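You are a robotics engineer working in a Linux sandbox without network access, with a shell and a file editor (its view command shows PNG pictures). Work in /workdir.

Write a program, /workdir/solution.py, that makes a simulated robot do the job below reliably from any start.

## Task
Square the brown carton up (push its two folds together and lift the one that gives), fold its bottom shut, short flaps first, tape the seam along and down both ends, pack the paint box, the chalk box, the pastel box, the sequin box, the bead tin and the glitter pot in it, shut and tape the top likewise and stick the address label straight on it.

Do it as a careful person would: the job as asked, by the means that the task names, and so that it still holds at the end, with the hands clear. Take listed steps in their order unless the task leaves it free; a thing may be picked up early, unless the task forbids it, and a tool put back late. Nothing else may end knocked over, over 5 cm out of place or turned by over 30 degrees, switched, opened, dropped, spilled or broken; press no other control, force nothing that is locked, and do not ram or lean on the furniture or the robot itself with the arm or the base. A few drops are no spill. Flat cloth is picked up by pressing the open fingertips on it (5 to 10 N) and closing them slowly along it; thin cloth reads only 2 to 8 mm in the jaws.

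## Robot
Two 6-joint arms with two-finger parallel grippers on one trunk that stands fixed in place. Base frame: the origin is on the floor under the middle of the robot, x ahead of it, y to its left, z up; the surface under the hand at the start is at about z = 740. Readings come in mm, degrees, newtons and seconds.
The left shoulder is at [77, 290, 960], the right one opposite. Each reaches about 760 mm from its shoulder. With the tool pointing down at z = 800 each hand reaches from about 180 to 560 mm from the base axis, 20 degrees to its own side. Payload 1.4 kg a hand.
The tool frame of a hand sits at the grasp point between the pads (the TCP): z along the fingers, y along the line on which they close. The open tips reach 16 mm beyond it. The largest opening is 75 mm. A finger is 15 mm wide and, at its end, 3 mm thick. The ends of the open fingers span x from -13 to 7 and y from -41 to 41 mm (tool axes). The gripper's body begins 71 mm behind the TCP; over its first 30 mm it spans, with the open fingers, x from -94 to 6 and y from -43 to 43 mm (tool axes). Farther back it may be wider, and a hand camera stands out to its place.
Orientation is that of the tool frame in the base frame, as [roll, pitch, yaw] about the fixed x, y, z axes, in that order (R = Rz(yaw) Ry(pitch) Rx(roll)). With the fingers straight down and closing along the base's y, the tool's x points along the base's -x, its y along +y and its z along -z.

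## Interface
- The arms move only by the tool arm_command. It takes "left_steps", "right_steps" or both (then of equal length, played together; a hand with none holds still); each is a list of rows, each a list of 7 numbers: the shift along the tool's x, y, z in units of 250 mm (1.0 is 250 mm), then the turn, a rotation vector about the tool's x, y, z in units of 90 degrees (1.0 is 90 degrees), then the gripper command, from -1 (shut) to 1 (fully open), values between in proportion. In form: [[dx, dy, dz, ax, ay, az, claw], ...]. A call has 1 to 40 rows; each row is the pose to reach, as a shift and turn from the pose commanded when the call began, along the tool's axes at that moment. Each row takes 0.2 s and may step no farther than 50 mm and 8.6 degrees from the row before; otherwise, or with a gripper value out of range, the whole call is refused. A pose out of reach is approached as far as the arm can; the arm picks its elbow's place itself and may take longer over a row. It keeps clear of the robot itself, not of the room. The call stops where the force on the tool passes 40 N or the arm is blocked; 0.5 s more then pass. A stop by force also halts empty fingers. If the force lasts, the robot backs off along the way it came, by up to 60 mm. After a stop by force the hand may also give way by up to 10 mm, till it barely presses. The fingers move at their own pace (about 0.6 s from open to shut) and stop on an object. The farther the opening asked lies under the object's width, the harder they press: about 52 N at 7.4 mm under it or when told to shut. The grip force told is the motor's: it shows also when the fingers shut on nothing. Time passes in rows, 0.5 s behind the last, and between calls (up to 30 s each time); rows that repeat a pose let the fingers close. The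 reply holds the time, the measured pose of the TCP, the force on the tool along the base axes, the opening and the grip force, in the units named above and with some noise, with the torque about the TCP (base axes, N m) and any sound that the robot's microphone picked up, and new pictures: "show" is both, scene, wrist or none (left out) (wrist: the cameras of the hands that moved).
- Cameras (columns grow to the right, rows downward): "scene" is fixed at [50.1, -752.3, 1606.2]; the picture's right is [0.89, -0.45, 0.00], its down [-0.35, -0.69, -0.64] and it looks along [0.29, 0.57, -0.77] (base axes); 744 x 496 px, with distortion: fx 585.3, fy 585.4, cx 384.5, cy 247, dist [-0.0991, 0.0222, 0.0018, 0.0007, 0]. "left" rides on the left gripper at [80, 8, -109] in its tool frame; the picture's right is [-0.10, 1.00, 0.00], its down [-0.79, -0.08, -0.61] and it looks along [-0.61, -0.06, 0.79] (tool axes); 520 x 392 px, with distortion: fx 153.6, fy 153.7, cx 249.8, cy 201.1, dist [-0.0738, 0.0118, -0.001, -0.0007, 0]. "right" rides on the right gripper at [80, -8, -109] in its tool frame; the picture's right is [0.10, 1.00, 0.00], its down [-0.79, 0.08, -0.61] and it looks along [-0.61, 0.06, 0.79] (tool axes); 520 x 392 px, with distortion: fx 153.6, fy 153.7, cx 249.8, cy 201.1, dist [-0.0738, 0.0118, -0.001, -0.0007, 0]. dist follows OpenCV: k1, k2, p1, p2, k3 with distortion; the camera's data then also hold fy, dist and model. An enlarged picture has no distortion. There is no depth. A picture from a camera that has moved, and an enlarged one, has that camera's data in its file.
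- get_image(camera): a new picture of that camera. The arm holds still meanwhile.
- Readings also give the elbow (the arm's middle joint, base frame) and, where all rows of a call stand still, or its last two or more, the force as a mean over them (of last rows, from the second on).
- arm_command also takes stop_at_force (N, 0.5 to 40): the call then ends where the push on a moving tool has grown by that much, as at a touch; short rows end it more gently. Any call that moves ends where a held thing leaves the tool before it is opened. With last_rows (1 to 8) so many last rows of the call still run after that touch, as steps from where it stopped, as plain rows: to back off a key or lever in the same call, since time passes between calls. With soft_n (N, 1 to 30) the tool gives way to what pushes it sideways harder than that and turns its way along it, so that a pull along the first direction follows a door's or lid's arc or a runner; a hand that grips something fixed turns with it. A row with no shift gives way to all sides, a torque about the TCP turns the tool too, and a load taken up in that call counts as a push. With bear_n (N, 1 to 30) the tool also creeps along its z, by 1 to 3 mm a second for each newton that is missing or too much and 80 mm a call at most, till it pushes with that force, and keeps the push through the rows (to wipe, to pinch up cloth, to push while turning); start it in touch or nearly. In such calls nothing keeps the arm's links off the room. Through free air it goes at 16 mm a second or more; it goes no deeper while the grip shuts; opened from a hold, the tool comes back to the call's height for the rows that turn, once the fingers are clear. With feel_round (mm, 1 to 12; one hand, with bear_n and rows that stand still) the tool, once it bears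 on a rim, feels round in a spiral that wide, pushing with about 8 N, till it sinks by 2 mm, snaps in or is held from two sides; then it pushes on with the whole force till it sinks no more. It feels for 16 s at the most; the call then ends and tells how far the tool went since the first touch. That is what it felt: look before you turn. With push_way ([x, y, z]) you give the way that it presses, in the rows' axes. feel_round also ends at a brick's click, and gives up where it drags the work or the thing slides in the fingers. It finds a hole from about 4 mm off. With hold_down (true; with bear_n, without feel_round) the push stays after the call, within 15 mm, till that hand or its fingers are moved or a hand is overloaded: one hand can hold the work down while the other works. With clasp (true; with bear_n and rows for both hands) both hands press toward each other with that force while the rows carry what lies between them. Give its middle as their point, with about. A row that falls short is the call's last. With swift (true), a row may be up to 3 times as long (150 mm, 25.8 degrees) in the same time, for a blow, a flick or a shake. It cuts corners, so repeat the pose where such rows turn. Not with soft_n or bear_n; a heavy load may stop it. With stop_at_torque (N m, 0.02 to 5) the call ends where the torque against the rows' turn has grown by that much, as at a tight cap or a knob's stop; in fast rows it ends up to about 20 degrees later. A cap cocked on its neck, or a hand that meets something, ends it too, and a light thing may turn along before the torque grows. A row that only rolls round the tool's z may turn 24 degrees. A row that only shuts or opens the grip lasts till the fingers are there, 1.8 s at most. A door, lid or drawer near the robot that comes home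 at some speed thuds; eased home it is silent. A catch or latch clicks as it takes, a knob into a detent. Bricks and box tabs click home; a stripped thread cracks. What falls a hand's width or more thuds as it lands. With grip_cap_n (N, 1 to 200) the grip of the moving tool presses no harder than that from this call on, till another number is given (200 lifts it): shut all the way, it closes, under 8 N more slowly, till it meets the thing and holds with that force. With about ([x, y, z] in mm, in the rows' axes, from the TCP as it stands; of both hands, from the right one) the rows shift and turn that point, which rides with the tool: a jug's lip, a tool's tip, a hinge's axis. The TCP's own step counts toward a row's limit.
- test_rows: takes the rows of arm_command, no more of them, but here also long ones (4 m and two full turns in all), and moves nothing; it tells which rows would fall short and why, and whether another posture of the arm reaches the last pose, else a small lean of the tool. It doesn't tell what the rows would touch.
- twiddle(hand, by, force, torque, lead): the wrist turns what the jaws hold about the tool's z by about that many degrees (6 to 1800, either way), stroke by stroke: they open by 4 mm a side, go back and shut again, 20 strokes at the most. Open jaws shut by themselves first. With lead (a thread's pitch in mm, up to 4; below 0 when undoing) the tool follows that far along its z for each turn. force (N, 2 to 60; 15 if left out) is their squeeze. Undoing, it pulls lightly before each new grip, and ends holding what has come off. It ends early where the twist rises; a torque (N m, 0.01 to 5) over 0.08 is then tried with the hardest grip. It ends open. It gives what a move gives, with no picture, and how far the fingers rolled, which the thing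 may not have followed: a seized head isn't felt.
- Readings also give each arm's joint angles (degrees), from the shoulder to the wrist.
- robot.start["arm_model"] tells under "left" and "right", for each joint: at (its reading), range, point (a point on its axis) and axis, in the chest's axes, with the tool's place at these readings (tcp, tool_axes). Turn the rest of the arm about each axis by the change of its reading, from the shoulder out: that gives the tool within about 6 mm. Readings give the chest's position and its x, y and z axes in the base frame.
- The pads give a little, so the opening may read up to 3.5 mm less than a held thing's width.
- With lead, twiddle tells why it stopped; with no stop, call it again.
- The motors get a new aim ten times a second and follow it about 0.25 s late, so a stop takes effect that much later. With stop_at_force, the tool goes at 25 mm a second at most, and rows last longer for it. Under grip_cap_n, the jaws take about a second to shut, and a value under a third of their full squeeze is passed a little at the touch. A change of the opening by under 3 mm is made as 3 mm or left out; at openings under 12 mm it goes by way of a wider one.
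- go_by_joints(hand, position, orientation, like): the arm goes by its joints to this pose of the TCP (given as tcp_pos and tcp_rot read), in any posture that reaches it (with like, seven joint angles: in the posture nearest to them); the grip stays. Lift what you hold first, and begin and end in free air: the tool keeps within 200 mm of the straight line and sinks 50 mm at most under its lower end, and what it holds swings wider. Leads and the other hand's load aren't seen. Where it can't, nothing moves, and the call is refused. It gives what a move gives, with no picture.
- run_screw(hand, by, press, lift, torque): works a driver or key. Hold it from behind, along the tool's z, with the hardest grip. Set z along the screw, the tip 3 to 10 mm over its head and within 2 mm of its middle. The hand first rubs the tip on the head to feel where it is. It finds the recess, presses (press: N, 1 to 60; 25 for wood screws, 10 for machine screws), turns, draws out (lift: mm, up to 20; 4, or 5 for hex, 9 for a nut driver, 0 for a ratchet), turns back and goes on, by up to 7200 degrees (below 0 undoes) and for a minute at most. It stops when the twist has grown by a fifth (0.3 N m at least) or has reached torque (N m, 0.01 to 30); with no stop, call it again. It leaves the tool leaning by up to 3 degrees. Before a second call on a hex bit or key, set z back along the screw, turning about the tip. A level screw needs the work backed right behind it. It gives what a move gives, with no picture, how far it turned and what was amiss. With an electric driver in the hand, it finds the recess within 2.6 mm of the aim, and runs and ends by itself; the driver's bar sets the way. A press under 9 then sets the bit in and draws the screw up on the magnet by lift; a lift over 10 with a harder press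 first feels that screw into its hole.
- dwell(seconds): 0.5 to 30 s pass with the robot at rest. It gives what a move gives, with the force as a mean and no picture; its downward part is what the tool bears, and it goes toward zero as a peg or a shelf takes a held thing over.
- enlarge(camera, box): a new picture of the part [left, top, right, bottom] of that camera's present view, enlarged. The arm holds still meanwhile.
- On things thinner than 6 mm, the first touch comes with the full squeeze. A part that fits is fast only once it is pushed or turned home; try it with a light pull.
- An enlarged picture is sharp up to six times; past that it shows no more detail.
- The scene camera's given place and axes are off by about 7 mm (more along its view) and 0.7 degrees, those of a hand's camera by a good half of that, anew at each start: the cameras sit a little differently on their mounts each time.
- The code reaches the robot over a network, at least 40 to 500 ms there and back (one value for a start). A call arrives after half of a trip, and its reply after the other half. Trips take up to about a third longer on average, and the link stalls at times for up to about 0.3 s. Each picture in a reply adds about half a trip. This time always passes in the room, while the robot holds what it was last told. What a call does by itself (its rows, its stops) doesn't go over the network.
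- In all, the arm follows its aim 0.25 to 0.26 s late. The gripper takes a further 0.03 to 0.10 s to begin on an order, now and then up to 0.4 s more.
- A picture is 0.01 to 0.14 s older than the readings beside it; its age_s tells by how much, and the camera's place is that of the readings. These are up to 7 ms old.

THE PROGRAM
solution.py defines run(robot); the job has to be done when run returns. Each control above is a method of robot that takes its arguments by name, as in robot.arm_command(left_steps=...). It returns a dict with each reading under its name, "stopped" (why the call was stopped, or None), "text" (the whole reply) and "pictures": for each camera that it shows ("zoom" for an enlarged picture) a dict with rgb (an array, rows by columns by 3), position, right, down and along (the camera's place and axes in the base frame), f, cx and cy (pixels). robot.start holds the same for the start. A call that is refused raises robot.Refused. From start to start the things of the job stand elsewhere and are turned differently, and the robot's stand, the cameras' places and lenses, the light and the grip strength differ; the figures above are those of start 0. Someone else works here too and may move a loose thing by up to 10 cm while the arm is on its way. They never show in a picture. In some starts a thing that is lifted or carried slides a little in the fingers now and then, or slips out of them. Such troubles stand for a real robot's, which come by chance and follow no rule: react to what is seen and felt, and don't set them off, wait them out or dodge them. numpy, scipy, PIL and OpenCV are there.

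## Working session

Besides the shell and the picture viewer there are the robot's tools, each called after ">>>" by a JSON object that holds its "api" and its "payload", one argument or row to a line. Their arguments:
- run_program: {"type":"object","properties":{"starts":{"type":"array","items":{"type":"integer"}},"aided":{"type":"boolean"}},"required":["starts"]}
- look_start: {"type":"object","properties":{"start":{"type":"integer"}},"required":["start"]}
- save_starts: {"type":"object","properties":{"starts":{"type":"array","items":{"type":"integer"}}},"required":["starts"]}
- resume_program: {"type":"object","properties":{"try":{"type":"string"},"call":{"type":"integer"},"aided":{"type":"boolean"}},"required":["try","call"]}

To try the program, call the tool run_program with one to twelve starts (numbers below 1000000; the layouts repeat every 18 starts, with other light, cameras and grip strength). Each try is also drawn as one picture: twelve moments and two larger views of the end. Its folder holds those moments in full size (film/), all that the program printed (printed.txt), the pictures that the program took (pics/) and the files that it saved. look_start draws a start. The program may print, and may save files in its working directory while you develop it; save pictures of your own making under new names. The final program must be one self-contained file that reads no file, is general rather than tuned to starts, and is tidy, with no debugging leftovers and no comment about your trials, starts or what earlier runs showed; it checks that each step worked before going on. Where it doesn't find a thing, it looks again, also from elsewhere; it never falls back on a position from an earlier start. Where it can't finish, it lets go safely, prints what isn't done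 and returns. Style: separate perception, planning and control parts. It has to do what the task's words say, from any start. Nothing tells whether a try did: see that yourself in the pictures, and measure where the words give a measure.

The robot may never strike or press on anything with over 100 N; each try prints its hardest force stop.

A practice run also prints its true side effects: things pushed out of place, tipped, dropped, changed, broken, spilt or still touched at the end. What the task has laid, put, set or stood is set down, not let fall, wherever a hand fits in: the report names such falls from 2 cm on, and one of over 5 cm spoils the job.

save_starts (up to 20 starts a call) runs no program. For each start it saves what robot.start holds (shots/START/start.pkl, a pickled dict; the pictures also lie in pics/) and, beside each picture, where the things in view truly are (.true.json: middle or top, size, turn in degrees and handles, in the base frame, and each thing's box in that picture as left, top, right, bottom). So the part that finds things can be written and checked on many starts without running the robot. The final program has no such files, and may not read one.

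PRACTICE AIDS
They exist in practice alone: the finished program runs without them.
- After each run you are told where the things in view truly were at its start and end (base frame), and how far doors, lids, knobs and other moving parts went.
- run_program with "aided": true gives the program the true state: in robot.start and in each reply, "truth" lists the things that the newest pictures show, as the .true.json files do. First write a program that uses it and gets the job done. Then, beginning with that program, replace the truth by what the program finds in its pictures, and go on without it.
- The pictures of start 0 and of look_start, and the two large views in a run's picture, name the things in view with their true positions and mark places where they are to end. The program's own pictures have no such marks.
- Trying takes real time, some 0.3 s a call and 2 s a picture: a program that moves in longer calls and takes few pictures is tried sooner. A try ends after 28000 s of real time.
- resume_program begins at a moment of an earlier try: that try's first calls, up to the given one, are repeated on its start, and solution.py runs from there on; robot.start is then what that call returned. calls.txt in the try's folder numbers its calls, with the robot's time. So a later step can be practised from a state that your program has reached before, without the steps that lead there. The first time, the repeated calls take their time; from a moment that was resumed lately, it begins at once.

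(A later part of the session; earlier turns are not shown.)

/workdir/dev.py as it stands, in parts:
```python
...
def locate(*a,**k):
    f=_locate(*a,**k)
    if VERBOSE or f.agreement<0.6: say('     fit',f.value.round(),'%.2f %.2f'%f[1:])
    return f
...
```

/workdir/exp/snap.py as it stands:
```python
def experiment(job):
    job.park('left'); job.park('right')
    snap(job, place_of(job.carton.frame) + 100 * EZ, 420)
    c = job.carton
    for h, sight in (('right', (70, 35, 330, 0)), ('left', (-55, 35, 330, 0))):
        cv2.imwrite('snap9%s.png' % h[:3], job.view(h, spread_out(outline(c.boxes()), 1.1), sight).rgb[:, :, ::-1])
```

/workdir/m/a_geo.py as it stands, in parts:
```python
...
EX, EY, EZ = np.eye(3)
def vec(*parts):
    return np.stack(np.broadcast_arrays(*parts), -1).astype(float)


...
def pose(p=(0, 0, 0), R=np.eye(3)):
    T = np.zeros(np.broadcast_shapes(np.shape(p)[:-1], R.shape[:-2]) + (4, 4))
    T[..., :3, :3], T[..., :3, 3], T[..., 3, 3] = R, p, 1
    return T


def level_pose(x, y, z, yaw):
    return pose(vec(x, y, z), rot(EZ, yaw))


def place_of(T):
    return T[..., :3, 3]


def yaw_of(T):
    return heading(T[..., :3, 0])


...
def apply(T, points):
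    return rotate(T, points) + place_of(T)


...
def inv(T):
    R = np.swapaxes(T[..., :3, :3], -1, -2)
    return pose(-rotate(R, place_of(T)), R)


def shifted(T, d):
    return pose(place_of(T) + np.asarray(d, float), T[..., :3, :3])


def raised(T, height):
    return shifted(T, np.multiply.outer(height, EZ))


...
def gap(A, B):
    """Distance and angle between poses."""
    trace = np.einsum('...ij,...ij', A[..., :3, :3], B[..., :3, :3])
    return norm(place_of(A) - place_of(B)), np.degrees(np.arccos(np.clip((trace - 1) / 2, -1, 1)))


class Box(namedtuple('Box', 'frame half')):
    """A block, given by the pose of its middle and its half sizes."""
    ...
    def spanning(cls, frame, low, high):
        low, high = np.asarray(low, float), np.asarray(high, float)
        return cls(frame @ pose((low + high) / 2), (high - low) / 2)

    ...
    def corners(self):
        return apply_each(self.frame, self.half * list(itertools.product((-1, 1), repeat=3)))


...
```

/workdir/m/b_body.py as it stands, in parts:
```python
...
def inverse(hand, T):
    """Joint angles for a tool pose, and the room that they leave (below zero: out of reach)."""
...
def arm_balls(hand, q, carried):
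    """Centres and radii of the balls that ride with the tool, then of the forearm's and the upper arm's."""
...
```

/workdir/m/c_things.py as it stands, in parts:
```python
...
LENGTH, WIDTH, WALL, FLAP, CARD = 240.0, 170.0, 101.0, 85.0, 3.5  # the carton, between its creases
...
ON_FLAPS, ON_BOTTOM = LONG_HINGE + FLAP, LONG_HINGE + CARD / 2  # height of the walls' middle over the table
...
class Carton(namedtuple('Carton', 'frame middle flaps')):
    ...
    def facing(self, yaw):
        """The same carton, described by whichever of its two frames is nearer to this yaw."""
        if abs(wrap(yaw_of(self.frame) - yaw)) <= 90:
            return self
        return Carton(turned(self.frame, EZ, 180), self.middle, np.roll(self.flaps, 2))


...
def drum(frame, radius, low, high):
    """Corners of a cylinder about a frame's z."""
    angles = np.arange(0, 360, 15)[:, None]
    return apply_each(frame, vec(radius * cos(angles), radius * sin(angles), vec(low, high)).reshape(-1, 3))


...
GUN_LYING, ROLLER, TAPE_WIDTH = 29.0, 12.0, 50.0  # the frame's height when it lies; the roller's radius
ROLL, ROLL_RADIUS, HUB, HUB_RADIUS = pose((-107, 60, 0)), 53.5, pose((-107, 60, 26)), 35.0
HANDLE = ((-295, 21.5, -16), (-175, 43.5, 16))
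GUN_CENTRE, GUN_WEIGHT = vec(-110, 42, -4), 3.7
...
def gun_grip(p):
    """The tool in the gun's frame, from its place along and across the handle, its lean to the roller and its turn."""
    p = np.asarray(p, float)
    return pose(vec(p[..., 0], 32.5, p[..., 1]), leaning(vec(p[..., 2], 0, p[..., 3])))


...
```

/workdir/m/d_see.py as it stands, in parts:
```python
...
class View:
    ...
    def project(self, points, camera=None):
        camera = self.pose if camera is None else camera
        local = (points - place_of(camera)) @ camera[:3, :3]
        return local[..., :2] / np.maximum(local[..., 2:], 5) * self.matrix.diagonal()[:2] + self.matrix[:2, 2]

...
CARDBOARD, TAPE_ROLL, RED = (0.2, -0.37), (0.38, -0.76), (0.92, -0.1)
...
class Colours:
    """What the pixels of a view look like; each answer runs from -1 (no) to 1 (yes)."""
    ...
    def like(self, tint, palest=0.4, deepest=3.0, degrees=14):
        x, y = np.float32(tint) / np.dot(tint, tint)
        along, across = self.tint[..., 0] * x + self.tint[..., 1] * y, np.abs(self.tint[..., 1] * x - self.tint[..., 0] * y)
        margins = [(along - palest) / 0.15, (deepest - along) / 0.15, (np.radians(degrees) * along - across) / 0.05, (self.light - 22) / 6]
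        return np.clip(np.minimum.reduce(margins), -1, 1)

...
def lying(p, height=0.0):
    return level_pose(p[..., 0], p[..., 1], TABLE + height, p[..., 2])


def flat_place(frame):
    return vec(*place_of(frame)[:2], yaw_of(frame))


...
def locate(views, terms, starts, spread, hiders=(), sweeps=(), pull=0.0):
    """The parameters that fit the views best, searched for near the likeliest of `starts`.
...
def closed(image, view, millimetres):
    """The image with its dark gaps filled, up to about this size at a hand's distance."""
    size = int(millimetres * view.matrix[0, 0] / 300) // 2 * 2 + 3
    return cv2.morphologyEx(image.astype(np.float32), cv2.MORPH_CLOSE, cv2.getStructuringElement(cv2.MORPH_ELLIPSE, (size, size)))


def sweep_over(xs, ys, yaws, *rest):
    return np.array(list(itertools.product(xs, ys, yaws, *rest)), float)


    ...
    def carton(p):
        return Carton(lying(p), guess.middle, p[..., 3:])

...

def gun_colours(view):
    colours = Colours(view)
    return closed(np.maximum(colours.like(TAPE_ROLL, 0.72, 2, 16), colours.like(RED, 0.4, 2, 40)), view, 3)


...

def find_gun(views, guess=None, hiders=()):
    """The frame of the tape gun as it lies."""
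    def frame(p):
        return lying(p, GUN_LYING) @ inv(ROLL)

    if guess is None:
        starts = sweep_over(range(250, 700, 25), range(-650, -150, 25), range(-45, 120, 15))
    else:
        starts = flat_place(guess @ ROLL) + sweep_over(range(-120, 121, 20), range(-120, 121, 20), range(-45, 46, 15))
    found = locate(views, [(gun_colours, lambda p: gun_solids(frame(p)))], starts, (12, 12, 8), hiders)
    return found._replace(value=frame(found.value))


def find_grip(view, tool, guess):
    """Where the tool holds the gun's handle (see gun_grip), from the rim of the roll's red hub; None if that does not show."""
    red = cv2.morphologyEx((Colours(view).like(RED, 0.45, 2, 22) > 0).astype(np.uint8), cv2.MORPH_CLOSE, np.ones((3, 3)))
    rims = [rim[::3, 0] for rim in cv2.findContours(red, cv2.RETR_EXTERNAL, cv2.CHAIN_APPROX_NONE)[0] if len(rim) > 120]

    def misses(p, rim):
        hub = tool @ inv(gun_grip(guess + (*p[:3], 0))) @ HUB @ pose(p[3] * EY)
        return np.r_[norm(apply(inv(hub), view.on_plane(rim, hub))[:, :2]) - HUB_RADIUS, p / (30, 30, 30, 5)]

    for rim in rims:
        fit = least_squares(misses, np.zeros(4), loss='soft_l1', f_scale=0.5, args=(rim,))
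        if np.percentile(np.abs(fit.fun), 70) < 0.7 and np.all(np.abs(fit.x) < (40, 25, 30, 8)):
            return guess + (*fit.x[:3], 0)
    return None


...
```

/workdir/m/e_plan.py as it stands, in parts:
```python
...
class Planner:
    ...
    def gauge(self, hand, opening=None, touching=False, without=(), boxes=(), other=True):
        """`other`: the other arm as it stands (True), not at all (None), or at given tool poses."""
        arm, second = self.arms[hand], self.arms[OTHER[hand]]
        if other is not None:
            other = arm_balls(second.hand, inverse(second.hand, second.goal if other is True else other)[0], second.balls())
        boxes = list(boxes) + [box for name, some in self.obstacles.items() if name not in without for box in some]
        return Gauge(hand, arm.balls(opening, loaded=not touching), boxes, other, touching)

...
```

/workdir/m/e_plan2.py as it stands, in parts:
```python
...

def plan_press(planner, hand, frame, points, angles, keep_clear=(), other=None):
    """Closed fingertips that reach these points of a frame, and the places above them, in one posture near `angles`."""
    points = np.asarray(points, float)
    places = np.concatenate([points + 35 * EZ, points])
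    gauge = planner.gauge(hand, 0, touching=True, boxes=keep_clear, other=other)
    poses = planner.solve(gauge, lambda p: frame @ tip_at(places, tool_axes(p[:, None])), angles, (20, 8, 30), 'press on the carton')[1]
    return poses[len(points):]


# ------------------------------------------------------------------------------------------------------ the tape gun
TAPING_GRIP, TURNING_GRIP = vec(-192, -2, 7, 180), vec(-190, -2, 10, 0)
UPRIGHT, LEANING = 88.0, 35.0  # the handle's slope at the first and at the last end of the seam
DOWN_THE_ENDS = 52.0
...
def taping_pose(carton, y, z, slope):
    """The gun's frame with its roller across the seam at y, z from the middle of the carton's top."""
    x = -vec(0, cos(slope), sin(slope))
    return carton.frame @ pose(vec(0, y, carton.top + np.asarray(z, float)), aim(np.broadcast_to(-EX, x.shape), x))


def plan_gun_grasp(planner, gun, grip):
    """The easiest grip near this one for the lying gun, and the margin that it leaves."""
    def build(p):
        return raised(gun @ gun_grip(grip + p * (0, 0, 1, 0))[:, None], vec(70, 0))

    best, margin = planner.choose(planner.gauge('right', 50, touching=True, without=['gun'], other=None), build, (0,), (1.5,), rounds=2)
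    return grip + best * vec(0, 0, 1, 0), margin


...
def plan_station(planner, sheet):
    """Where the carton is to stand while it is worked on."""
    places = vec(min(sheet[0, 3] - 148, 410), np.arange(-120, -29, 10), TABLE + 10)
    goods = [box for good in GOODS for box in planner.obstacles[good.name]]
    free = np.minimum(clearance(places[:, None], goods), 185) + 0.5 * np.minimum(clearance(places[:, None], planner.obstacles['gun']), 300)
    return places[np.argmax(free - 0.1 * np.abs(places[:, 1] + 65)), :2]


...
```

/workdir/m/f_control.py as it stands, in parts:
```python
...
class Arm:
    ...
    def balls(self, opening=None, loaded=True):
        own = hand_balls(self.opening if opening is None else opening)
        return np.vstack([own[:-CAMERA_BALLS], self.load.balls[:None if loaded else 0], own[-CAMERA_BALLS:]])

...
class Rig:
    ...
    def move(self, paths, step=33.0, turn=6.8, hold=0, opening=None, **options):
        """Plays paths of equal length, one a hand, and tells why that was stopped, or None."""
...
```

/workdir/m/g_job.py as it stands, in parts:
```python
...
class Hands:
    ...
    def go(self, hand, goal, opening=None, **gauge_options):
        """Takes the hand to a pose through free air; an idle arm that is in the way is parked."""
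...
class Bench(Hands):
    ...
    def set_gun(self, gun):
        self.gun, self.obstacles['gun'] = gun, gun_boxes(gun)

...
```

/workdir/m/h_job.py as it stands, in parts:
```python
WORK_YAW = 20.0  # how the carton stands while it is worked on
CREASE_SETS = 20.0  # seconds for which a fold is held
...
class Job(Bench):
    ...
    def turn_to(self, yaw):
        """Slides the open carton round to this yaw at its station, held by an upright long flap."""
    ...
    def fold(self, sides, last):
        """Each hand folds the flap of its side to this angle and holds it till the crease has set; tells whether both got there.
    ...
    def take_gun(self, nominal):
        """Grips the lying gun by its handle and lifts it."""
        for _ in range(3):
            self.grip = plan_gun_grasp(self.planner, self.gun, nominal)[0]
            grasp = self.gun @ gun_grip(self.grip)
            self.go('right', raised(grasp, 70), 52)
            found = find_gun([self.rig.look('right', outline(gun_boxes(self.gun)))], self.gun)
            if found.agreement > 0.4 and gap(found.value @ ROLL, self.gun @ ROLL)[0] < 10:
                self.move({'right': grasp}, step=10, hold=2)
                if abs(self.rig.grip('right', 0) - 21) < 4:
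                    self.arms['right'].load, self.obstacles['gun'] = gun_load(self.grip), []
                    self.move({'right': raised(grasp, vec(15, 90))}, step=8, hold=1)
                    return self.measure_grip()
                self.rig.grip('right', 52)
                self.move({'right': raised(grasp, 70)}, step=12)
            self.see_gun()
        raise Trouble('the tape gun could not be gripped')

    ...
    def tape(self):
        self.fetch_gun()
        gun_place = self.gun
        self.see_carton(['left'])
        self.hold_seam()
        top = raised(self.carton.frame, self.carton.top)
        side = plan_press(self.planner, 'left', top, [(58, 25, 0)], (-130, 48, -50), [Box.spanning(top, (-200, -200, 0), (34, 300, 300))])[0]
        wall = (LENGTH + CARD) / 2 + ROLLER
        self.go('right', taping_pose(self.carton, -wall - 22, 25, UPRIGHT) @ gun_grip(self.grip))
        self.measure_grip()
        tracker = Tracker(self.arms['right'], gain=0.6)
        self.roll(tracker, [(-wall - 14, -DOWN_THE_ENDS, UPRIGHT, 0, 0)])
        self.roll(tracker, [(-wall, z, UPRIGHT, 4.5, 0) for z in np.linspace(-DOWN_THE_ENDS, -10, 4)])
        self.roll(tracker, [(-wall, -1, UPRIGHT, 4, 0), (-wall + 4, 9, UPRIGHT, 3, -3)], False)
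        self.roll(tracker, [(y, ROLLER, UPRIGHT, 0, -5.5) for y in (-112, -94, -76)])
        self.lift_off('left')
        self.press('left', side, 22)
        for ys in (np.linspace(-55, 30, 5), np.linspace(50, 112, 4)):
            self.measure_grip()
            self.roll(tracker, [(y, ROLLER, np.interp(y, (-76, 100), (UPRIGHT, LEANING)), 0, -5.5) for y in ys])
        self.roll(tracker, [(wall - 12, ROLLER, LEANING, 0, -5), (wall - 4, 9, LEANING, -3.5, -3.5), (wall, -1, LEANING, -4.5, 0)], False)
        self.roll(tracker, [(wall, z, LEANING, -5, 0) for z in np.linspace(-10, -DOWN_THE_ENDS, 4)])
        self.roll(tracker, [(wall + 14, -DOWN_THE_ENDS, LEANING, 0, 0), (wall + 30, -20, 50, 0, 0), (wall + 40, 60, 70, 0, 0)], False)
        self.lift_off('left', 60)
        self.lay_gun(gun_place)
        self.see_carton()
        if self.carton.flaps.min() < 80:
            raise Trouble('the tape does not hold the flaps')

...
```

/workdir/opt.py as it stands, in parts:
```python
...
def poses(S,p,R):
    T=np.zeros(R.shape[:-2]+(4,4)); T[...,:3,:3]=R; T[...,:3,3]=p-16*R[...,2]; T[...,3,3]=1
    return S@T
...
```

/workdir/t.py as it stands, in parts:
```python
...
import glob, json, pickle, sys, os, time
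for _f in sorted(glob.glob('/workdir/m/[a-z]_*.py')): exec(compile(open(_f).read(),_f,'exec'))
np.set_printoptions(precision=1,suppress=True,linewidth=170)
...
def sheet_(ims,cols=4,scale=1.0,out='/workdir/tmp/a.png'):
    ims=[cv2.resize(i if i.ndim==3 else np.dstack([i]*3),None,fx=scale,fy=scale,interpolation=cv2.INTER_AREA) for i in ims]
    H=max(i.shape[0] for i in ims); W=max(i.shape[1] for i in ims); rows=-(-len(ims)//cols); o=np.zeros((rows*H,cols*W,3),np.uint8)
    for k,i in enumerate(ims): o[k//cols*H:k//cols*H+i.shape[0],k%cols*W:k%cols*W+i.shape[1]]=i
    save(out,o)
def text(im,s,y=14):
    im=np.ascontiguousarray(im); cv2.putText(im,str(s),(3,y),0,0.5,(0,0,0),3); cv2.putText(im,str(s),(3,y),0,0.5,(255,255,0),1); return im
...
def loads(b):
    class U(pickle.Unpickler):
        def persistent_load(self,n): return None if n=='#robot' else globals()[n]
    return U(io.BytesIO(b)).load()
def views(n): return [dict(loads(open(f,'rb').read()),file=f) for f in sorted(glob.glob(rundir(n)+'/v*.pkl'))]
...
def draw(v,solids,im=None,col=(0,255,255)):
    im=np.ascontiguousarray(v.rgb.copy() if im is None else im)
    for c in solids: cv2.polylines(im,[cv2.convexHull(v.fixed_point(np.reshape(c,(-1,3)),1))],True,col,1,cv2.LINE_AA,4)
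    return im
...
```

```bash
cd /workdir
cat > tmp/ed.py <<'E'
def sub(f,a,b,n=1):
    f='/workdir/m/'+f+'.py'; s=open(f).read(); assert s.count(a)>=1,(f,a); open(f,'w').write(s.replace(a,b) if n==0 else s.replace(a,b,n))
def span(f,a,b,new):
    f='/workdir/m/'+f+'.py'; s=open(f).read(); i=s.index(a); j=s.index(b,i+1) if b else len(s); open(f,'w').write(s[:i]+new+s[j:])
E
cp tmp/ed.py ed.py; ./py - <<'E'
from ed import *
sub('e_plan','''            other = arm_balls(second.hand, inverse(second.hand, second.goal if other is True else other)[0], second.balls())
''','''            poses = second.goal[None] if other is True else other
            centres, radii = arm_balls(second.hand, inverse(second.hand, poses)[0], second.balls())
            other = centres.reshape(-1, 3), np.tile(radii, len(poses))
''')
sub('e_plan',"or at given tool poses.","or at all of given tool poses.")
sub('e_plan2',"angles, keep_clear=(), other=None):","angles, other=None):")
sub('e_plan2',"boxes=keep_clear, other=other)","other=other)")
sub('e_plan2',"""(20, 8, 30), 'press on the carton')[1]""","""(20, 6, 30), 'press on the carton', least=-12)[1]""")
sub('e_plan2',"vec(-192, -2, 7, 180)","vec(-192, -2, 3, 180)")
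sub('e_plan2',"88.0, 35.0","88.0, 36.0")
sub('e_plan2',"- 148, 410), np.arange(-120, -29, 10)","- 148, 425), np.arange(-120, -39, 10)")
sub('e_plan2',"places[:, 1] + 65","places[:, 1] + 100")
sub('e_plan2','''def plan_gun_grasp''','''def slope_at(y):
    return np.interp(y, (-76, 95), (UPRIGHT, LEANING))


def taping_yaw(carton, station):
    """How the carton has to stand for the gun to pass between the left arm and the robot's trunk."""
    return 45.0 if carton.middle == ON_FLAPS else float(np.interp(station[0], (390, 425), (22, 31)))


def plan_gun_grasp''')
sub('h_job',"WORK_YAW = 20.0  # how the carton stands while it is worked on","SHORT_YAW = -5.0  # how the carton stands for its short flaps and for packing")
sub('h_job','WORK_YAW','SHORT_YAW',0)
sub('h_job',"""            self.turn_to(SHORT_YAW)
            if self.fold([3, 1], 90)""","""            self.turn_to(taping_yaw(self.carton, self.station))
            if self.fold([3, 1], 90)""")
sub('h_job',"self.carton.facing(SHORT_YAW).frame, EZ, -90","self.carton.facing(45).frame, EZ, -90")
span('h_job',"        top = raised(self.carton.frame, self.carton.top)\n","        self.go('right', taping_pose","""        wall = (LENGTH + CARD) / 2 + ROLLER
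        ys = vec(-55, 0, 40, 80, 120, wall, wall)
        gun_way = taping_pose(self.carton, ys, vec(*[ROLLER] * 5, -10, -DOWN_THE_ENDS), slope_at(ys)) @ gun_grip(self.grip)
        side = plan_press(self.planner, 'left', raised(self.carton.frame, self.carton.top), [(58, 85, 0)], (-125, 50, -35), gun_way)[0]
""")
sub('h_job',"np.interp(y, (-76, 100), (UPRIGHT, LEANING))","slope_at(y)")
E
LIM=0 ./id 0,4,1 5,6,7 8 | grep -v "^layout\|push the"
```

```text
    3 r clasp the carton room -2@0 free 2@0 [-52.  13.  15.  14.  11.] [ -37.   28.  126.   86.   27. -116.]
    7 l clasp the carton room 6@0 free -6@16 [-138.   37.   12.   13.   15.] 
    7 r clasp the carton room -0@3 free -2@16 [-107.  -28.   22.   11.    1.] [ -2.   1. 171. -54.  29. -40.]
  station [ 391.1 -100. ] calls 170 rows 1972 pics 40 32s
    7 l clasp the carton room 7@18 free -0@17 [-119.   35.   15.   13.    7.] 
    7 r clasp the carton room -0@3 free 1@16 [-122.  -17.   13.   12.   10.] [  7.   9. 171. -71.  43. -45.]
  station [425. -90.] calls 180 rows 2049 pics 42 33s
    2 r lift the right fold room 14@2 free -0@2 [42. 16. 44.] 
    7 l clasp the carton room 1@0 free -6@17 [-142.   36.   21.    8.   -1.] 
    7 r clasp the carton room 2@16 free -20@17 [-83. -13.  15.   0.   3.] 
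  station [ 425. -120.] calls 180 rows 2061 pics 42 34s
    7 l clasp the carton room 7@18 free -1@17 [-110.   40.   12.   12.   13.] 
    7 r clasp the carton room 6@4 free -24@17 [-146.   41.    3.    9.    5.] 
  station [419.4 -40. ] calls 180 rows 2045 pics 42 33s
    7 l clasp the carton room 4@3 free -0@16 [-111.   38.   13.    8.   11.] 
    7 r clasp the carton room 5@4 free -24@17 [-146.   40.   19.   10.    3.] 
  station [425. -40.] calls 180 rows 2067 pics 42 35s
    7 l clasp the carton room 6@3 free -0@16 [-114.   38.   13.   11.   13.] 
  station [425. -50.] calls 180 rows 2087 pics 42 30s
```

```bash
cd /workdir && R=57:5 U=7 ./mk exp/snap.py
```

```text
resume 057_start4 158
21:45:32
```

>>> {"api": "resume_program", "payload": {
  "try": "057_start4",
  "call": 158,
  "aided": true
}}

```text
start 4: the program ran to its end; ended at 520 s after 62 calls; force stops 0; side effects: none; picture: runs/059_start4/film.png
truly, at the start (base frame, mm): brown carton middle [441.0, -61.0, 742.0], turned -110.0 degrees; paint box middle [465.0, 187.0, 754.0], turned 158.0 degrees; brown carton inside top [400.0, -45.0, 828.0], turned -110.0 degrees; chalk box middle [345.0, 187.0, 751.0], turned -102.0 degrees; pastel box middle [447.0, 299.0, 750.0], turned -51.0 degrees; sequin box middle [589.0, 113.0, 752.0], turned 129.0 degrees; bead tin middle [569.0, 216.0, 752.0], turned -116.0 degrees; glitter pot middle [677.0, 190.0, 756.0], turned 167.0 degrees; address label middle [681.0, -525.0, 815.0], turned -95.0 degrees; wooden gift tray middle [350.0, 480.0, 755.0], turned -90.0 degrees; round tape measure middle [394.0, 658.0, 752.0], turned 90.0 degrees; brown carton back bottom flap middle [294.0, -187.0, 752.0], turned to 0.0 degrees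 (shut 90.0, open 0.0); ribbon roll middle [220.0, 658.0, 753.0], turned 90.0 degrees; needle case middle [451.0, 658.0, 763.0], turned 90.0 degrees; brown carton right bottom flap middle [285.0, -221.0, 745.0], turned to -0.0 degrees (shut 90.0, open 0.0); brown carton back wall middle [382.0, -220.0, 752.0], turned to 178.0 degrees (shut 90.0, open 0.0)
truly, at the end (base frame, mm): brown carton middle [457.0, 9.0, 876.0], turned 135.0 degrees; paint box middle [465.0, 187.0, 754.0], turned 158.0 degrees; brown carton inside top [396.0, -53.0, 921.0], turned 135.0 degrees; chalk box middle [345.0, 187.0, 751.0], turned -102.0 degrees; pastel box middle [447.0, 299.0, 750.0], turned -51.0 degrees; sequin box middle [589.0, 113.0, 752.0], turned 129.0 degrees; bead tin middle [569.0, 216.0, 752.0], turned -116.0 degrees; glitter pot middle [677.0, 190.0, 756.0], turned 167.0 degrees; address label middle [681.0, -525.0, 815.0], turned -95.0 degrees; red tape gun middle [426.0, -460.0, 769.0], turned 50.0 degrees; brown carton right bottom flap middle [342.0, 2.0, 919.0], turned to 95.2 degrees (shut 90.0, open 0.0); brown carton front bottom flap middle [433.0, -15.0, 953.0], turned to 52.4 degrees (shut 90.0, open 0.0); brown carton back bottom flap middle [361.0, -93.0, 954.0], turned to 51.3 degrees (shut 90.0, open 0.0); brown carton right wall middle [311.0, 32.0, 876.0], turned to 91.3 degrees (shut 90.0, open 0.0); brown carton back wall middle [337.0, -117.0, 876.0], turned to 88.7 degrees (shut 90.0, open 0.0); brown carton left bottom flap middle [452.0, -111.0, 919.0], turned to 95.6 degrees (shut 90.0, open 0.0)
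truly, parts that move: brown carton back bottom flap turns from 90 (shut) to 0 (open) degrees: 0 at the start, -1.5 to 87 on the way, 51.3 at the end; brown carton right bottom flap turns from 90 (shut) to 0 (open) degrees: -0 at the start, -0 to 156.4 on the way, 95.2 at the end; brown carton back wall turns from 90 (shut) to 0 (open) degrees: 178 at the start, 87.8 to 178 on the way, 88.7 at the end; brown carton front bottom flap turns from 90 (shut) to 0 (open) degrees: 0 at the start, -1.2 to 88.8 on the way, 52.4 at the end; brown carton left bottom flap turns from 90 (shut) to 0 (open) degrees: -0 at the start, -0 to 156.5 on the way, 95.6 at the end; brown carton left wall turns from 90 (shut) to 0 (open) degrees: 92.2 at the start, 90.8 to 92.2 on the way, 91.3 at the end; brown carton right wall turns from 90 (shut) to 0 (open) degrees: 92.2 at the start, 90.3 to 92.2 on the way, 91.3 at the end; brown carton right top flap turns from 90 (shut) to 0 (open) degrees: -0 at the start, -0 to -0 on the way, -0 at the end
EXC ()
    ~~~~~~~~~~~~~~^^
  File "solution.py", line 1951, in fetch_gun
    return self.take_gun(TAPING_GRIP)
           ~~~~~~~~~~~~~^^^^^^^^^^^^^
  File "solution.py", line 1917, in take_gun
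    raise Trouble('the tape gun could not be gripped')
<run_path>.Trouble: the tape gun could not be gripped
```

```bash
cd /workdir && N=100 W=130 ./L; ./show 3 0.9
```

```text
runs/059_start4
== 5 fold the long bottom flaps call 158 t 365 real 0
 SEE 162 carton [349.2 -45.2 -61.5] [92 -1 99 -5] | front [311.0, 31.0, 876.0] yaw -152.0 tilt 90 mid [353 -44.5 876 ] yaw -62.4 b
 SEE 173 carton [398.5 -56.2 45.4] [100 -2 92 0] | front [457.0, 8.0, 876.0] yaw 135.0 tilt 90 mid [397 -55 876] yaw -134.7 bb:-1 
 SEE 191 carton [398 -54.8 45.3] [100 64 92 58] | front [457.0, 9.0, 876.0] yaw 135.0 tilt 90 mid [397 -54 876] yaw -135.0 bb:51 f
== 6 tape the bottom call 191 t 454 real 92
 SEE 193 gun [599.2 -466.5 20.9] err [3 3.1 -2.1]
 SEE 208 gun [569.3 -389.6 45.5] err [8.1 4.9 -4.5]
 fit [438 -442 45] 0.40 0.95
 SEE 212 gun [567.4 -386.6 46.4] err [7.3 5.6 -3.6]
 fit [438 -442 45] 0.41 0.95
 SEE 216 gun [570 -389.4 45.4] err [8.8 5.3 -4.6]
 fit [438 -442 45] 0.41 0.95
 SEE 220 gun [568.6 -387.9 45.9] err [7.9 5.6 -4.1]
Traceback (most recent call last):
 File "solution.py", line 2176, in run
 steps[k][1]()
 ~~~~~~~~~~~^^
 File "solution.py", line 2002, in tape
 self.fetch_gun()
 ~~~~~~~~~~~~~~^^
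 File "solution.py", line 1951, in fetch_gun
 return self.take_gun(TAPING_GRIP)
 ~~~~~~~~~~~~~^^^^^^^^^^^^^
 File "solution.py", line 1917, in take_gun
 raise Trouble('the tape gun could not be gripped')
<run_path>.Trouble: the tape gun could not be gripped

== end call 220 t 520 real 174 views 15Traceback (most recent call last):
  File "<stdin>", line 6, in <module>
  File "/workdir/t.py", line 8, in sheet_
    H=max(i.shape[0] for i in ims); W=max(i.shape[1] for i in ims); rows=-(-len(ims)//cols); o=np.zeros((rows*H,cols*W,3),np.uint8)
ValueError: max() iterable argument is empty
```

```bash
cd /workdir && ./py - <<'E'
from ed import *
span('d_see','def gun_colours','def find_grip','''def find_gun(views, guess=None, hiders=()):
    """The frame of the tape gun as it lies: roughly from its roll and its handle, then from its red parts alone."""
    def frame(p):
        return lying(p, GUN_LYING) @ inv(ROLL)

    def red(view):
        return closed(Colours(view).like(RED, 0.45, 2, 25), view, 1)

    def red_parts(p):
        return [drum(frame(p) @ HUB, HUB_RADIUS, 0, 0.1), Box.spanning(frame(p), *HANDLE).corners()]

    def coloured(view):
        return closed(np.maximum(Colours(view).like(TAPE_ROLL, 0.72, 2, 16), red(view)), view, 3)

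    def coloured_parts(p):
        return [drum(frame(p) @ ROLL, ROLL_RADIUS, -TAPE_WIDTH / 2, TAPE_WIDTH / 2), red_parts(p)[1]]

    if guess is None:
        starts = sweep_over(range(250, 700, 25), range(-650, -150, 25), range(-45, 120, 15))
    else:
        starts = flat_place(guess @ ROLL) + sweep_over(range(-120, 121, 20), range(-120, 121, 20), range(-45, 46, 15))
    rough = locate(views, [(coloured, coloured_parts), (red, red_parts)], starts, (12, 12, 8), hiders)
    found = locate(views, [(red, red_parts)], rough.value, (5, 5, 3), hiders)
    return found._replace(value=frame(found.value))


''')
E
cat > tmp/g5.py <<'E'
from t import *
import re
ims=[]
for d in sorted(glob.glob('runs/0[45]*')):
  for f in sorted(glob.glob(d+'/v*.pkl')):
    if int(d[5:8])<48: continue
    v=loads(open(f,'rb').read()); V=v['view']; k=v['truth'].get('red tape gun')
    if V.hand!='right' or not k or k['centre'][2]>775 or v['tag'] in '02345': continue
    G=level_pose(*k['centre'],k['yaw'])@pose((141.5,-50.5,0)); u=V.project(place_of(G@HUB))
    if not (40<u[0]<480 and 40<u[1]<350): continue
    t0=time.time(); r=find_gun([V],shifted(G,(20,-15,0))); E=inv(G)@r.value
    print(d[5:],f[-7:-4],'f%.0f'%V.matrix[0,0],'%.2f %.2f'%r[1:],'hub',(apply(E,place_of(HUB))-place_of(HUB))[:2],'grip',(apply(E,(-192,32.5,0))-(-192,32.5,0))[:2],'%.1f'%yaw_of(E),'%.1fs'%(time.time()-t0))
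    ims.append(draw(V,[drum(r.value@HUB,35,0,1),Box.spanning(r.value,*HANDLE).corners()]))
sheet_(ims[-8:-5]+ims[-3:],3,0.9)
E
./py tmp/g5.py | tail -32
```

```text
049_start4 044 f313 0.71 0.92 hub [-2.4 10.5] grip [-1.7  8.5] 1.3 1.2s
049_start4 046 f314 0.76 0.94 hub [1.2 7.4] grip [2. 5.] 1.7 1.0s
049_start4 050 f206 1.00 0.07 hub [-0.3 -1.6] grip [  9.8 -22.7] 15.0 0.9s
049_start5 046 f310 0.65 0.89 hub [-4.1 -7.6] grip [-3.6 -9.1] 1.0 1.1s
049_start5 048 f329 0.74 0.94 hub [-1.9 -5.6] grip [-2.  -5.5] -0.1 1.0s
058_start4 195 f313 0.75 0.92 hub [0.  8.7] grip [1.1 5.5] 2.2 1.2s
058_start4 197 f198 0.86 0.91 hub [-0.8  0.9] grip [-0.8  1. ] -0.1 1.0s
059_start4 193 f313 0.76 0.92 hub [0.8 7.7] grip [1.7 4.9] 1.9 1.0s
059_start4 195 f241 0.76 0.86 hub [-0.  2.] grip [0.3 0.9] 0.8 1.0s
059_start4 208 f312 0.78 0.93 hub [0.8 6.7] grip [1.5 4.8] 1.3 0.9s
059_start4 210 f164 0.64 0.93 hub [3.8 1.1] grip [3.2 2.8] -1.2 0.9s
059_start4 212 f306 0.78 0.93 hub [0.8 5.9] grip [1.3 4.3] 1.1 1.0s
059_start4 214 f166 0.66 0.94 hub [3.2 1. ] grip [2.6 2.6] -1.1 0.9s
059_start4 216 f318 0.78 0.95 hub [0.9 6.8] grip [1.6 4.8] 1.4 1.0s
059_start4 218 f165 0.67 0.92 hub [3.4 0.8] grip [3.  2.1] -0.9 0.9s
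059_start4 220 f317 0.79 0.94 hub [1.4 6.6] grip [2.1 4.5] 1.4 0.9s
```

View /workdir/tmp/a.png

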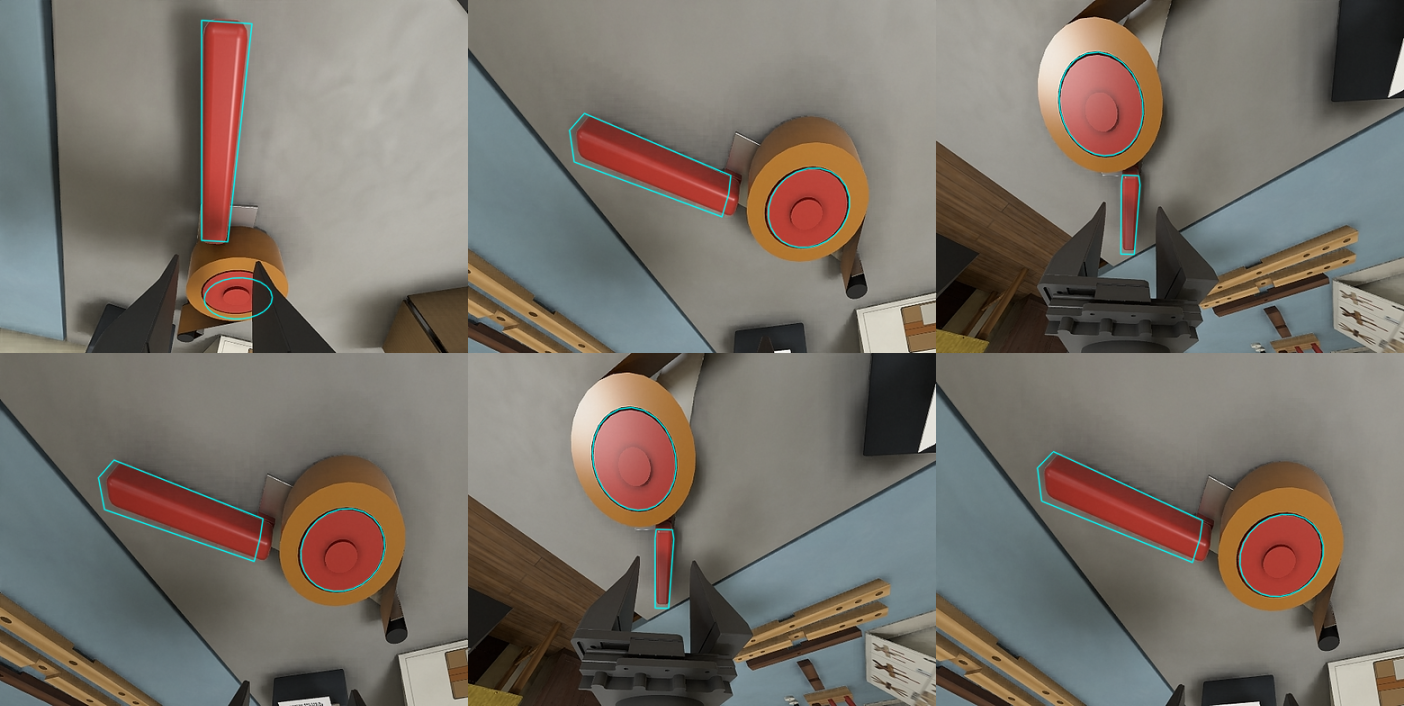

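```bash
cd /workdir && ./py - <<'E'
from ed import *
sub('c_things',"HANDLE = ((-295, 21.5, -16), (-175, 43.5, 16))","HANDLE = ((-294, 22, -15), (-169, 43, 15))")
sub('h_job','''            if found.agreement > 0.4 and gap(found.value @ ROLL, self.gun @ ROLL)[0] < 10:
                self.move({'right': grasp}, step=10, hold=2)
''','''            distance, angle = gap(found.value @ gun_grip(self.grip), grasp)
            if found.agreement > 0.4 and distance < 20 and angle < 8:
                self.set_gun(found.value)
                grasp = self.gun @ gun_grip(self.grip)
                self.move({'right': raised(grasp, vec(45, 0))}, step=10, hold=2)
''')
E
R=59:6 U=7 ./mk exp/snap.py
```

```text
resume 059_start4 191
21:51:35
```

>>> {"api": "resume_program", "payload": {
  "try": "059_start4",
  "call": 191,
  "aided": true
}}

```text
start 4: the program ran to its end; ended at 665 s after 104 calls; force stops 0; side effects: none; picture: runs/060_start4/film.png
truly, at the start (base frame, mm): brown carton middle [441.0, -61.0, 742.0], turned -110.0 degrees; paint box middle [465.0, 187.0, 754.0], turned 158.0 degrees; brown carton inside top [400.0, -45.0, 828.0], turned -110.0 degrees; chalk box middle [345.0, 187.0, 751.0], turned -102.0 degrees; pastel box middle [447.0, 299.0, 750.0], turned -51.0 degrees; sequin box middle [589.0, 113.0, 752.0], turned 129.0 degrees; bead tin middle [569.0, 216.0, 752.0], turned -116.0 degrees; glitter pot middle [677.0, 190.0, 756.0], turned 167.0 degrees; address label middle [681.0, -525.0, 815.0], turned -95.0 degrees; wooden gift tray middle [350.0, 480.0, 755.0], turned -90.0 degrees; round tape measure middle [394.0, 658.0, 752.0], turned 90.0 degrees; brown carton back bottom flap middle [294.0, -187.0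, 752.0], turned to 0.0 degrees (shut 90.0, open 0.0); ribbon roll middle [220.0, 658.0, 753.0], turned 90.0 degrees; needle case middle [451.0, 658.0, 763.0], turned 90.0 degrees; brown carton right bottom flap middle [285.0, -221.0, 745.0], turned to -0.0 degrees (shut 90.0, open 0.0); brown carton back wall middle [382.0, -220.0, 752.0], turned to 178.0 degrees (shut 90.0, open 0.0)
truly, at the end (base frame, mm): brown carton middle [456.0, 9.0, 876.0], turned 135.0 degrees; paint box middle [465.0, 187.0, 754.0], turned 158.0 degrees; brown carton inside top [395.0, -52.0, 921.0], turned 135.0 degrees; chalk box middle [345.0, 187.0, 751.0], turned -102.0 degrees; pastel box middle [447.0, 299.0, 750.0], turned -51.0 degrees; sequin box middle [589.0, 113.0, 752.0], turned 129.0 degrees; bead tin middle [569.0, 216.0, 752.0], turned -116.0 degrees; glitter pot middle [677.0, 190.0, 756.0], turned 167.0 degrees; address label middle [681.0, -525.0, 815.0], turned -95.0 degrees; brown carton right bottom flap middle [341.0, 3.0, 919.0], turned to 95.2 degrees (shut 90.0, open 0.0); brown carton back bottom flap middle [366.0, -85.0, 927.0], turned to 90.2 degrees (shut 90.0, open 0.0); brown carton right wall middle [309.0, 33.0, 876.0], turned to 90.8 degrees (shut 90.0, open 0.0); brown carton back wall middle [336.0, -116.0, 876.0], turned to 89.2 degrees (shut 90.0, open 0.0); brown carton left bottom flap middle [452.0, -109.0, 919.0], turned to 95.5 degrees (shut 90.0, open 0.0); brown carton front bottom flap middle [426.0, -21.0, 927.0], turned to 90.5 degrees (shut 90.0, open 0.0); brown carton left wall middle [483.0, -139.0, 876.0], turned to 90.8 degrees (shut 90.0, open 0.0)
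truly, parts that move: brown carton back bottom flap turns from 90 (shut) to 0 (open) degrees: 0 at the start, -1.5 to 90.5 on the way, 90.2 at the end; brown carton right bottom flap turns from 90 (shut) to 0 (open) degrees: -0 at the start, -0 to 95.3 on the way, 95.2 at the end; brown carton back wall turns from 90 (shut) to 0 (open) degrees: 178 at the start, 88.6 to 178 on the way, 89.2 at the end; brown carton front bottom flap turns from 90 (shut) to 0 (open) degrees: -0.7 at the start, -1.2 to 90.5 on the way, 90.5 at the end; brown carton right wall turns from 90 (shut) to 0 (open) degrees: 91.4 at the start, 90.8 to 91.4 on the way, 90.8 at the end; brown carton left bottom flap turns from 90 (shut) to 0 (open) degrees: 95.7 at the start, 95.5 to 95.7 on the way, 95.5 at the end; brown carton left wall turns from 90 (shut) to 0 (open) degrees: 91.4 at the start, 90.8 to 91.4 on the way, 90.8 at the end; brown carton front top flap turns from 90 (shut) to 0 (open) degrees: 0.4 at the start, 0.4 to 1.1 on the way, 1 at the end
```

```bash
cd /workdir && N=100 W=130 ./L | sed 's/arm_command heard: //' | awk '/ ! /{printf "%s", $0; next}{print}'; ./show 3 0.9
```

```text
runs/060_start4
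== 6 tape the bottom call 191 t 454 real 0
 SEE 193 gun [591.5 -455.6 24.4] err [-4.2 4.9 1.4]
 SEE 208 gun [542.6 -373.1 52.6] err [-4.4 4.1 1.6]
 fit [435 -429 49] 0.25 0.96
 grip [-192 -2 3 180] None
 SEE 216 carton [397.2 -54.5 45.1] [102 50 89 57] | front [457.0, 9.0, 876.0] yaw 135.0 tilt 90 bb:51 fb:52 lb:96 rb:95
 grip [-192 -2 3 180] None
 roll 229 [-148 -52 88] off [-4 3 0] shift [0 0 0] trim [0 0 0]
 roll 230 [-134 -52 88] off [-3 4 -5] shift [0 0 0] trim [0.8 0 -0.5]
 ! 231 rip roll 231 [-134 -52 88] off [-2 1 -4] shift [0 3 0] trim [0.7 0 -0 ]
 ! 232 rip roll 232 [-134 -38 88] off [-1 0 -5] shift [-0 4 0] trim [0.6 -0 0.4]
 roll 233 [-134 -38 88] off [0 0 -2] shift [-0 4 0] trim [0.2 0 0.9]
 roll 234 [-134 -24 88] off [1 -0 -1] shift [-0 4 0] trim [-0.1 0 1.3]
 ! 235 rip roll 235 [-134 -10 88] off [1 -0 -1] shift [-0 4 0] trim [-0.4 0 1.5]
 ! 236 rip roll 236 [-134 -1 88] off [2 34 8] shift [-0 4 0] trim [-0.7 0 1.7]
 roll 237 [-130 9 88] off [-5 37 -3] shift [-0 4 0] trim [-0.7 0 1.7]
 ! 238 rip roll 238 [-112 12 88] off [-7 15 -6] shift [-0 4 0] trim [-0.7 0 0 ]
 ! 239 rip roll 239 [-112 12 88] off [-2 8 -2] shift [-0 4 -5] trim [0.2 -0.5 0 ]
 roll 240 [-112 12 88] off [-1 2 -0] shift [-0 4 -6] trim [0.5 -0.9 0 ]
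 roll 241 [-94 12 88] off [1 -10 -0] shift [-0 4 -7] trim [0.7 -0.9 0 ]
 roll 242 [-94 12 88] off [2 -9 0] shift [-0 4 -7] trim [0.6 -0.5 0 ]
 roll 243 [-94 12 88] off [2 -7 0] shift [-0 4 -7] trim [0.2 -0.1 0 ]
 ! 244 rip roll 244 [-76 12 88] off [1 -5 -0] shift [-0 4 -7] trim [-0.1 0.2 0 ]
 roll 245 [-76 12 88] off [1 -5 -0] shift [-0 4 -7] trim [-0.2 0.4 0 ]
 ! 246 rip roll 246 [-76 12 88] off [1 -3 0] shift [-0 4 -7] trim [-0.3 0.7 0 ]
 grip [-192 -2 3 180] None
 ! 252 rip roll 252 [-55 12 82] off [0 4 0] shift [-0 4 -7] trim [-0.4 0.8 0 ]
 ! 253 rip roll 253 [-34 12 75] off [0 0 0] shift [-0 4 -7] trim [-0.4 0.6 0 ]
 ! 254 rip roll 254 [-12 12 69] off [0 -0 0] shift [-0 4 -6] trim [-0.4 0.6 0 ]
 ! 255 rip roll 255 [9 12 62] off [-2 -0 0] shift [-0 4 -6] trim [-0.5 0.6 0 ]
 ! 256 rip roll 256 [30 12 56] off [-1 -1 0] shift [-0 4 -6] trim [-0.2 0.5 0 ]
 grip [-192 -2 3 180] None
 ! 258 rip roll 258 [50 12 50] off [-1 -1 1] shift [-0 4 -6] trim [0 0.5 0 ]
 ! 259 rip roll 259 [71 12 43] off [-0 -1 1] shift [-0 4 -5] trim [0.1 0.5 0 ]
 ! 260 rip roll 260 [91 12 37] off [-2 -2 0] shift [-0 4 -5] trim [0.1 0.6 0 ]
 ! 261 rip roll 261 [112 12 36] off [-1 -1 0] shift [-0 4 -4] trim [0.1 0.7 0 ]
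 roll 262 [122 12 36] off [-2 15 -22] shift [-0 4 -4] trim [0.2 0.7 0 ]
 roll 263 [130 9 36] off [-7 -0 -22] shift [-0 4 -4] trim [0.2 0.7 0 ]
 roll 264 [134 -1 36] off [-4 -5 -4] shift [-0 4 -4] trim [0.2 0.7 0 ]
 ! 265 rip roll 265 [134 -10 36] off [-3 -6 3] shift [-0 4 -4] trim [0.2 -0 0 ]
 roll 266 [134 -10 36] off [-1 -2 -1] shift [-0 -1 -4] trim [0.9 0 -0.5]
 ! 267 rip roll 267 [134 -24 36] off [0 -0 2] shift [0 -2 -4] trim [1.1 0 -0.5]
 ! 268 rip roll 268 [134 -38 36] off [1 0 0] shift [0 -2 -4] trim [1.1 0 -0.7]
 roll 269 [134 -52 36] off [2 -0 1] shift [-0 -2 -4] trim [0.9 0 -0.6]
 roll 270 [148 -52 36] off [2 3 -2] shift [0 -2 -4] trim [0.5 0 -0.5]
 roll 271 [164 -20 50] off [-1 2 -8] shift [0 -2 -4] trim [0.5 0 -0.5]
 ! 272 snap roll 272 [174 60 70] off [-2 2 -9] shift [0 -2 -4] trim [0.5 0 -0.5]
 grip [-192 -2 3 180] None
 SEE 287 carton [395.5 -53.1 45 ] [90 93 90 93] | front [456.0, 9.0, 876.0] yaw 135.0 tilt 90 mid [396 -53 876] yaw -134.7 bb:90 f
== end call 295 t 665 real 252 views 14
3
```

View /workdir/tmp/a.png

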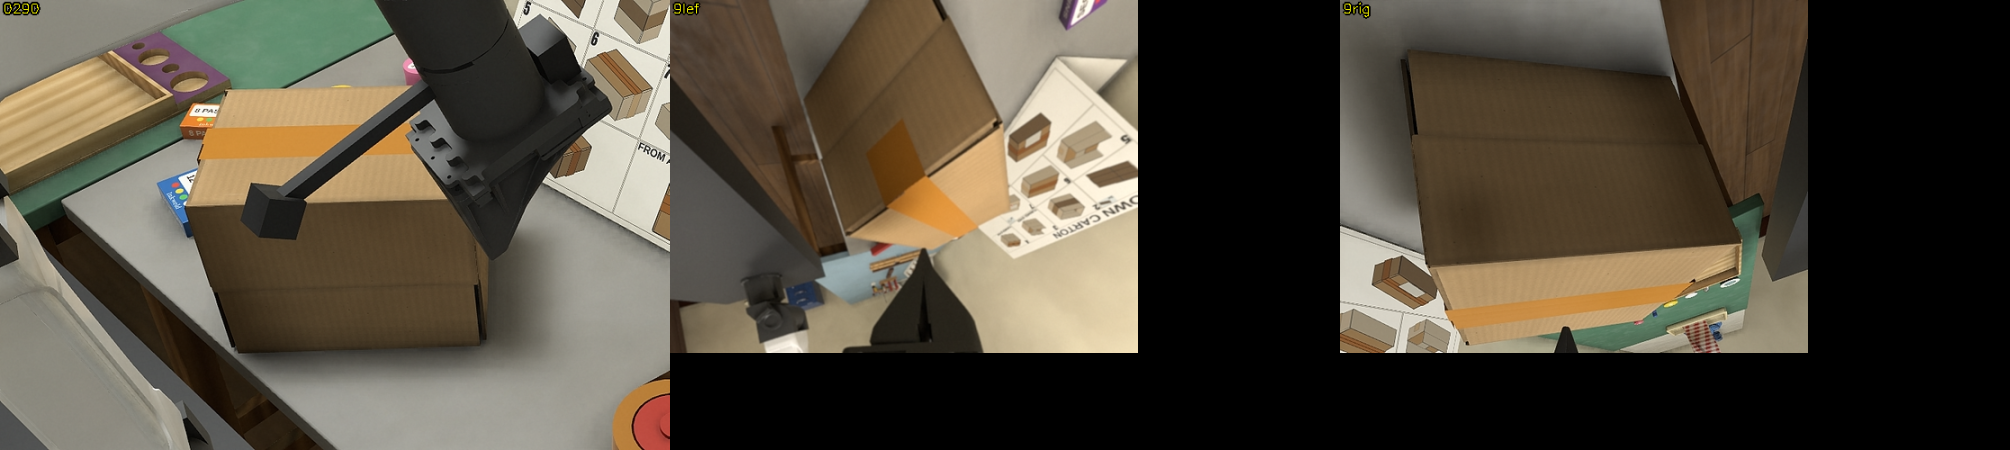

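```bash
cd /workdir && cat > tmp/g3.py <<'E'
from t import *
ims=[]; D=[]
for v in views(60):
    V=v['view']
    if V.hand!='right' or v['file'][-7:-4] in('193','208','287','295'): continue
    m=cv2.morphologyEx((Colours(V).like(RED,0.45,2,22)>0).astype(np.uint8),cv2.MORPH_CLOSE,np.ones((3,3)))
    ims.append(text(V.rgb,v['file'][-7:-4]+' %.0f'%V.matrix[0,0])); ims.append(np.dstack([m*255]*3))
sheet_(ims[2:14],6,0.45,'tmp/b.png')
E
./py tmp/g3.py
```

```text
(no output)
```

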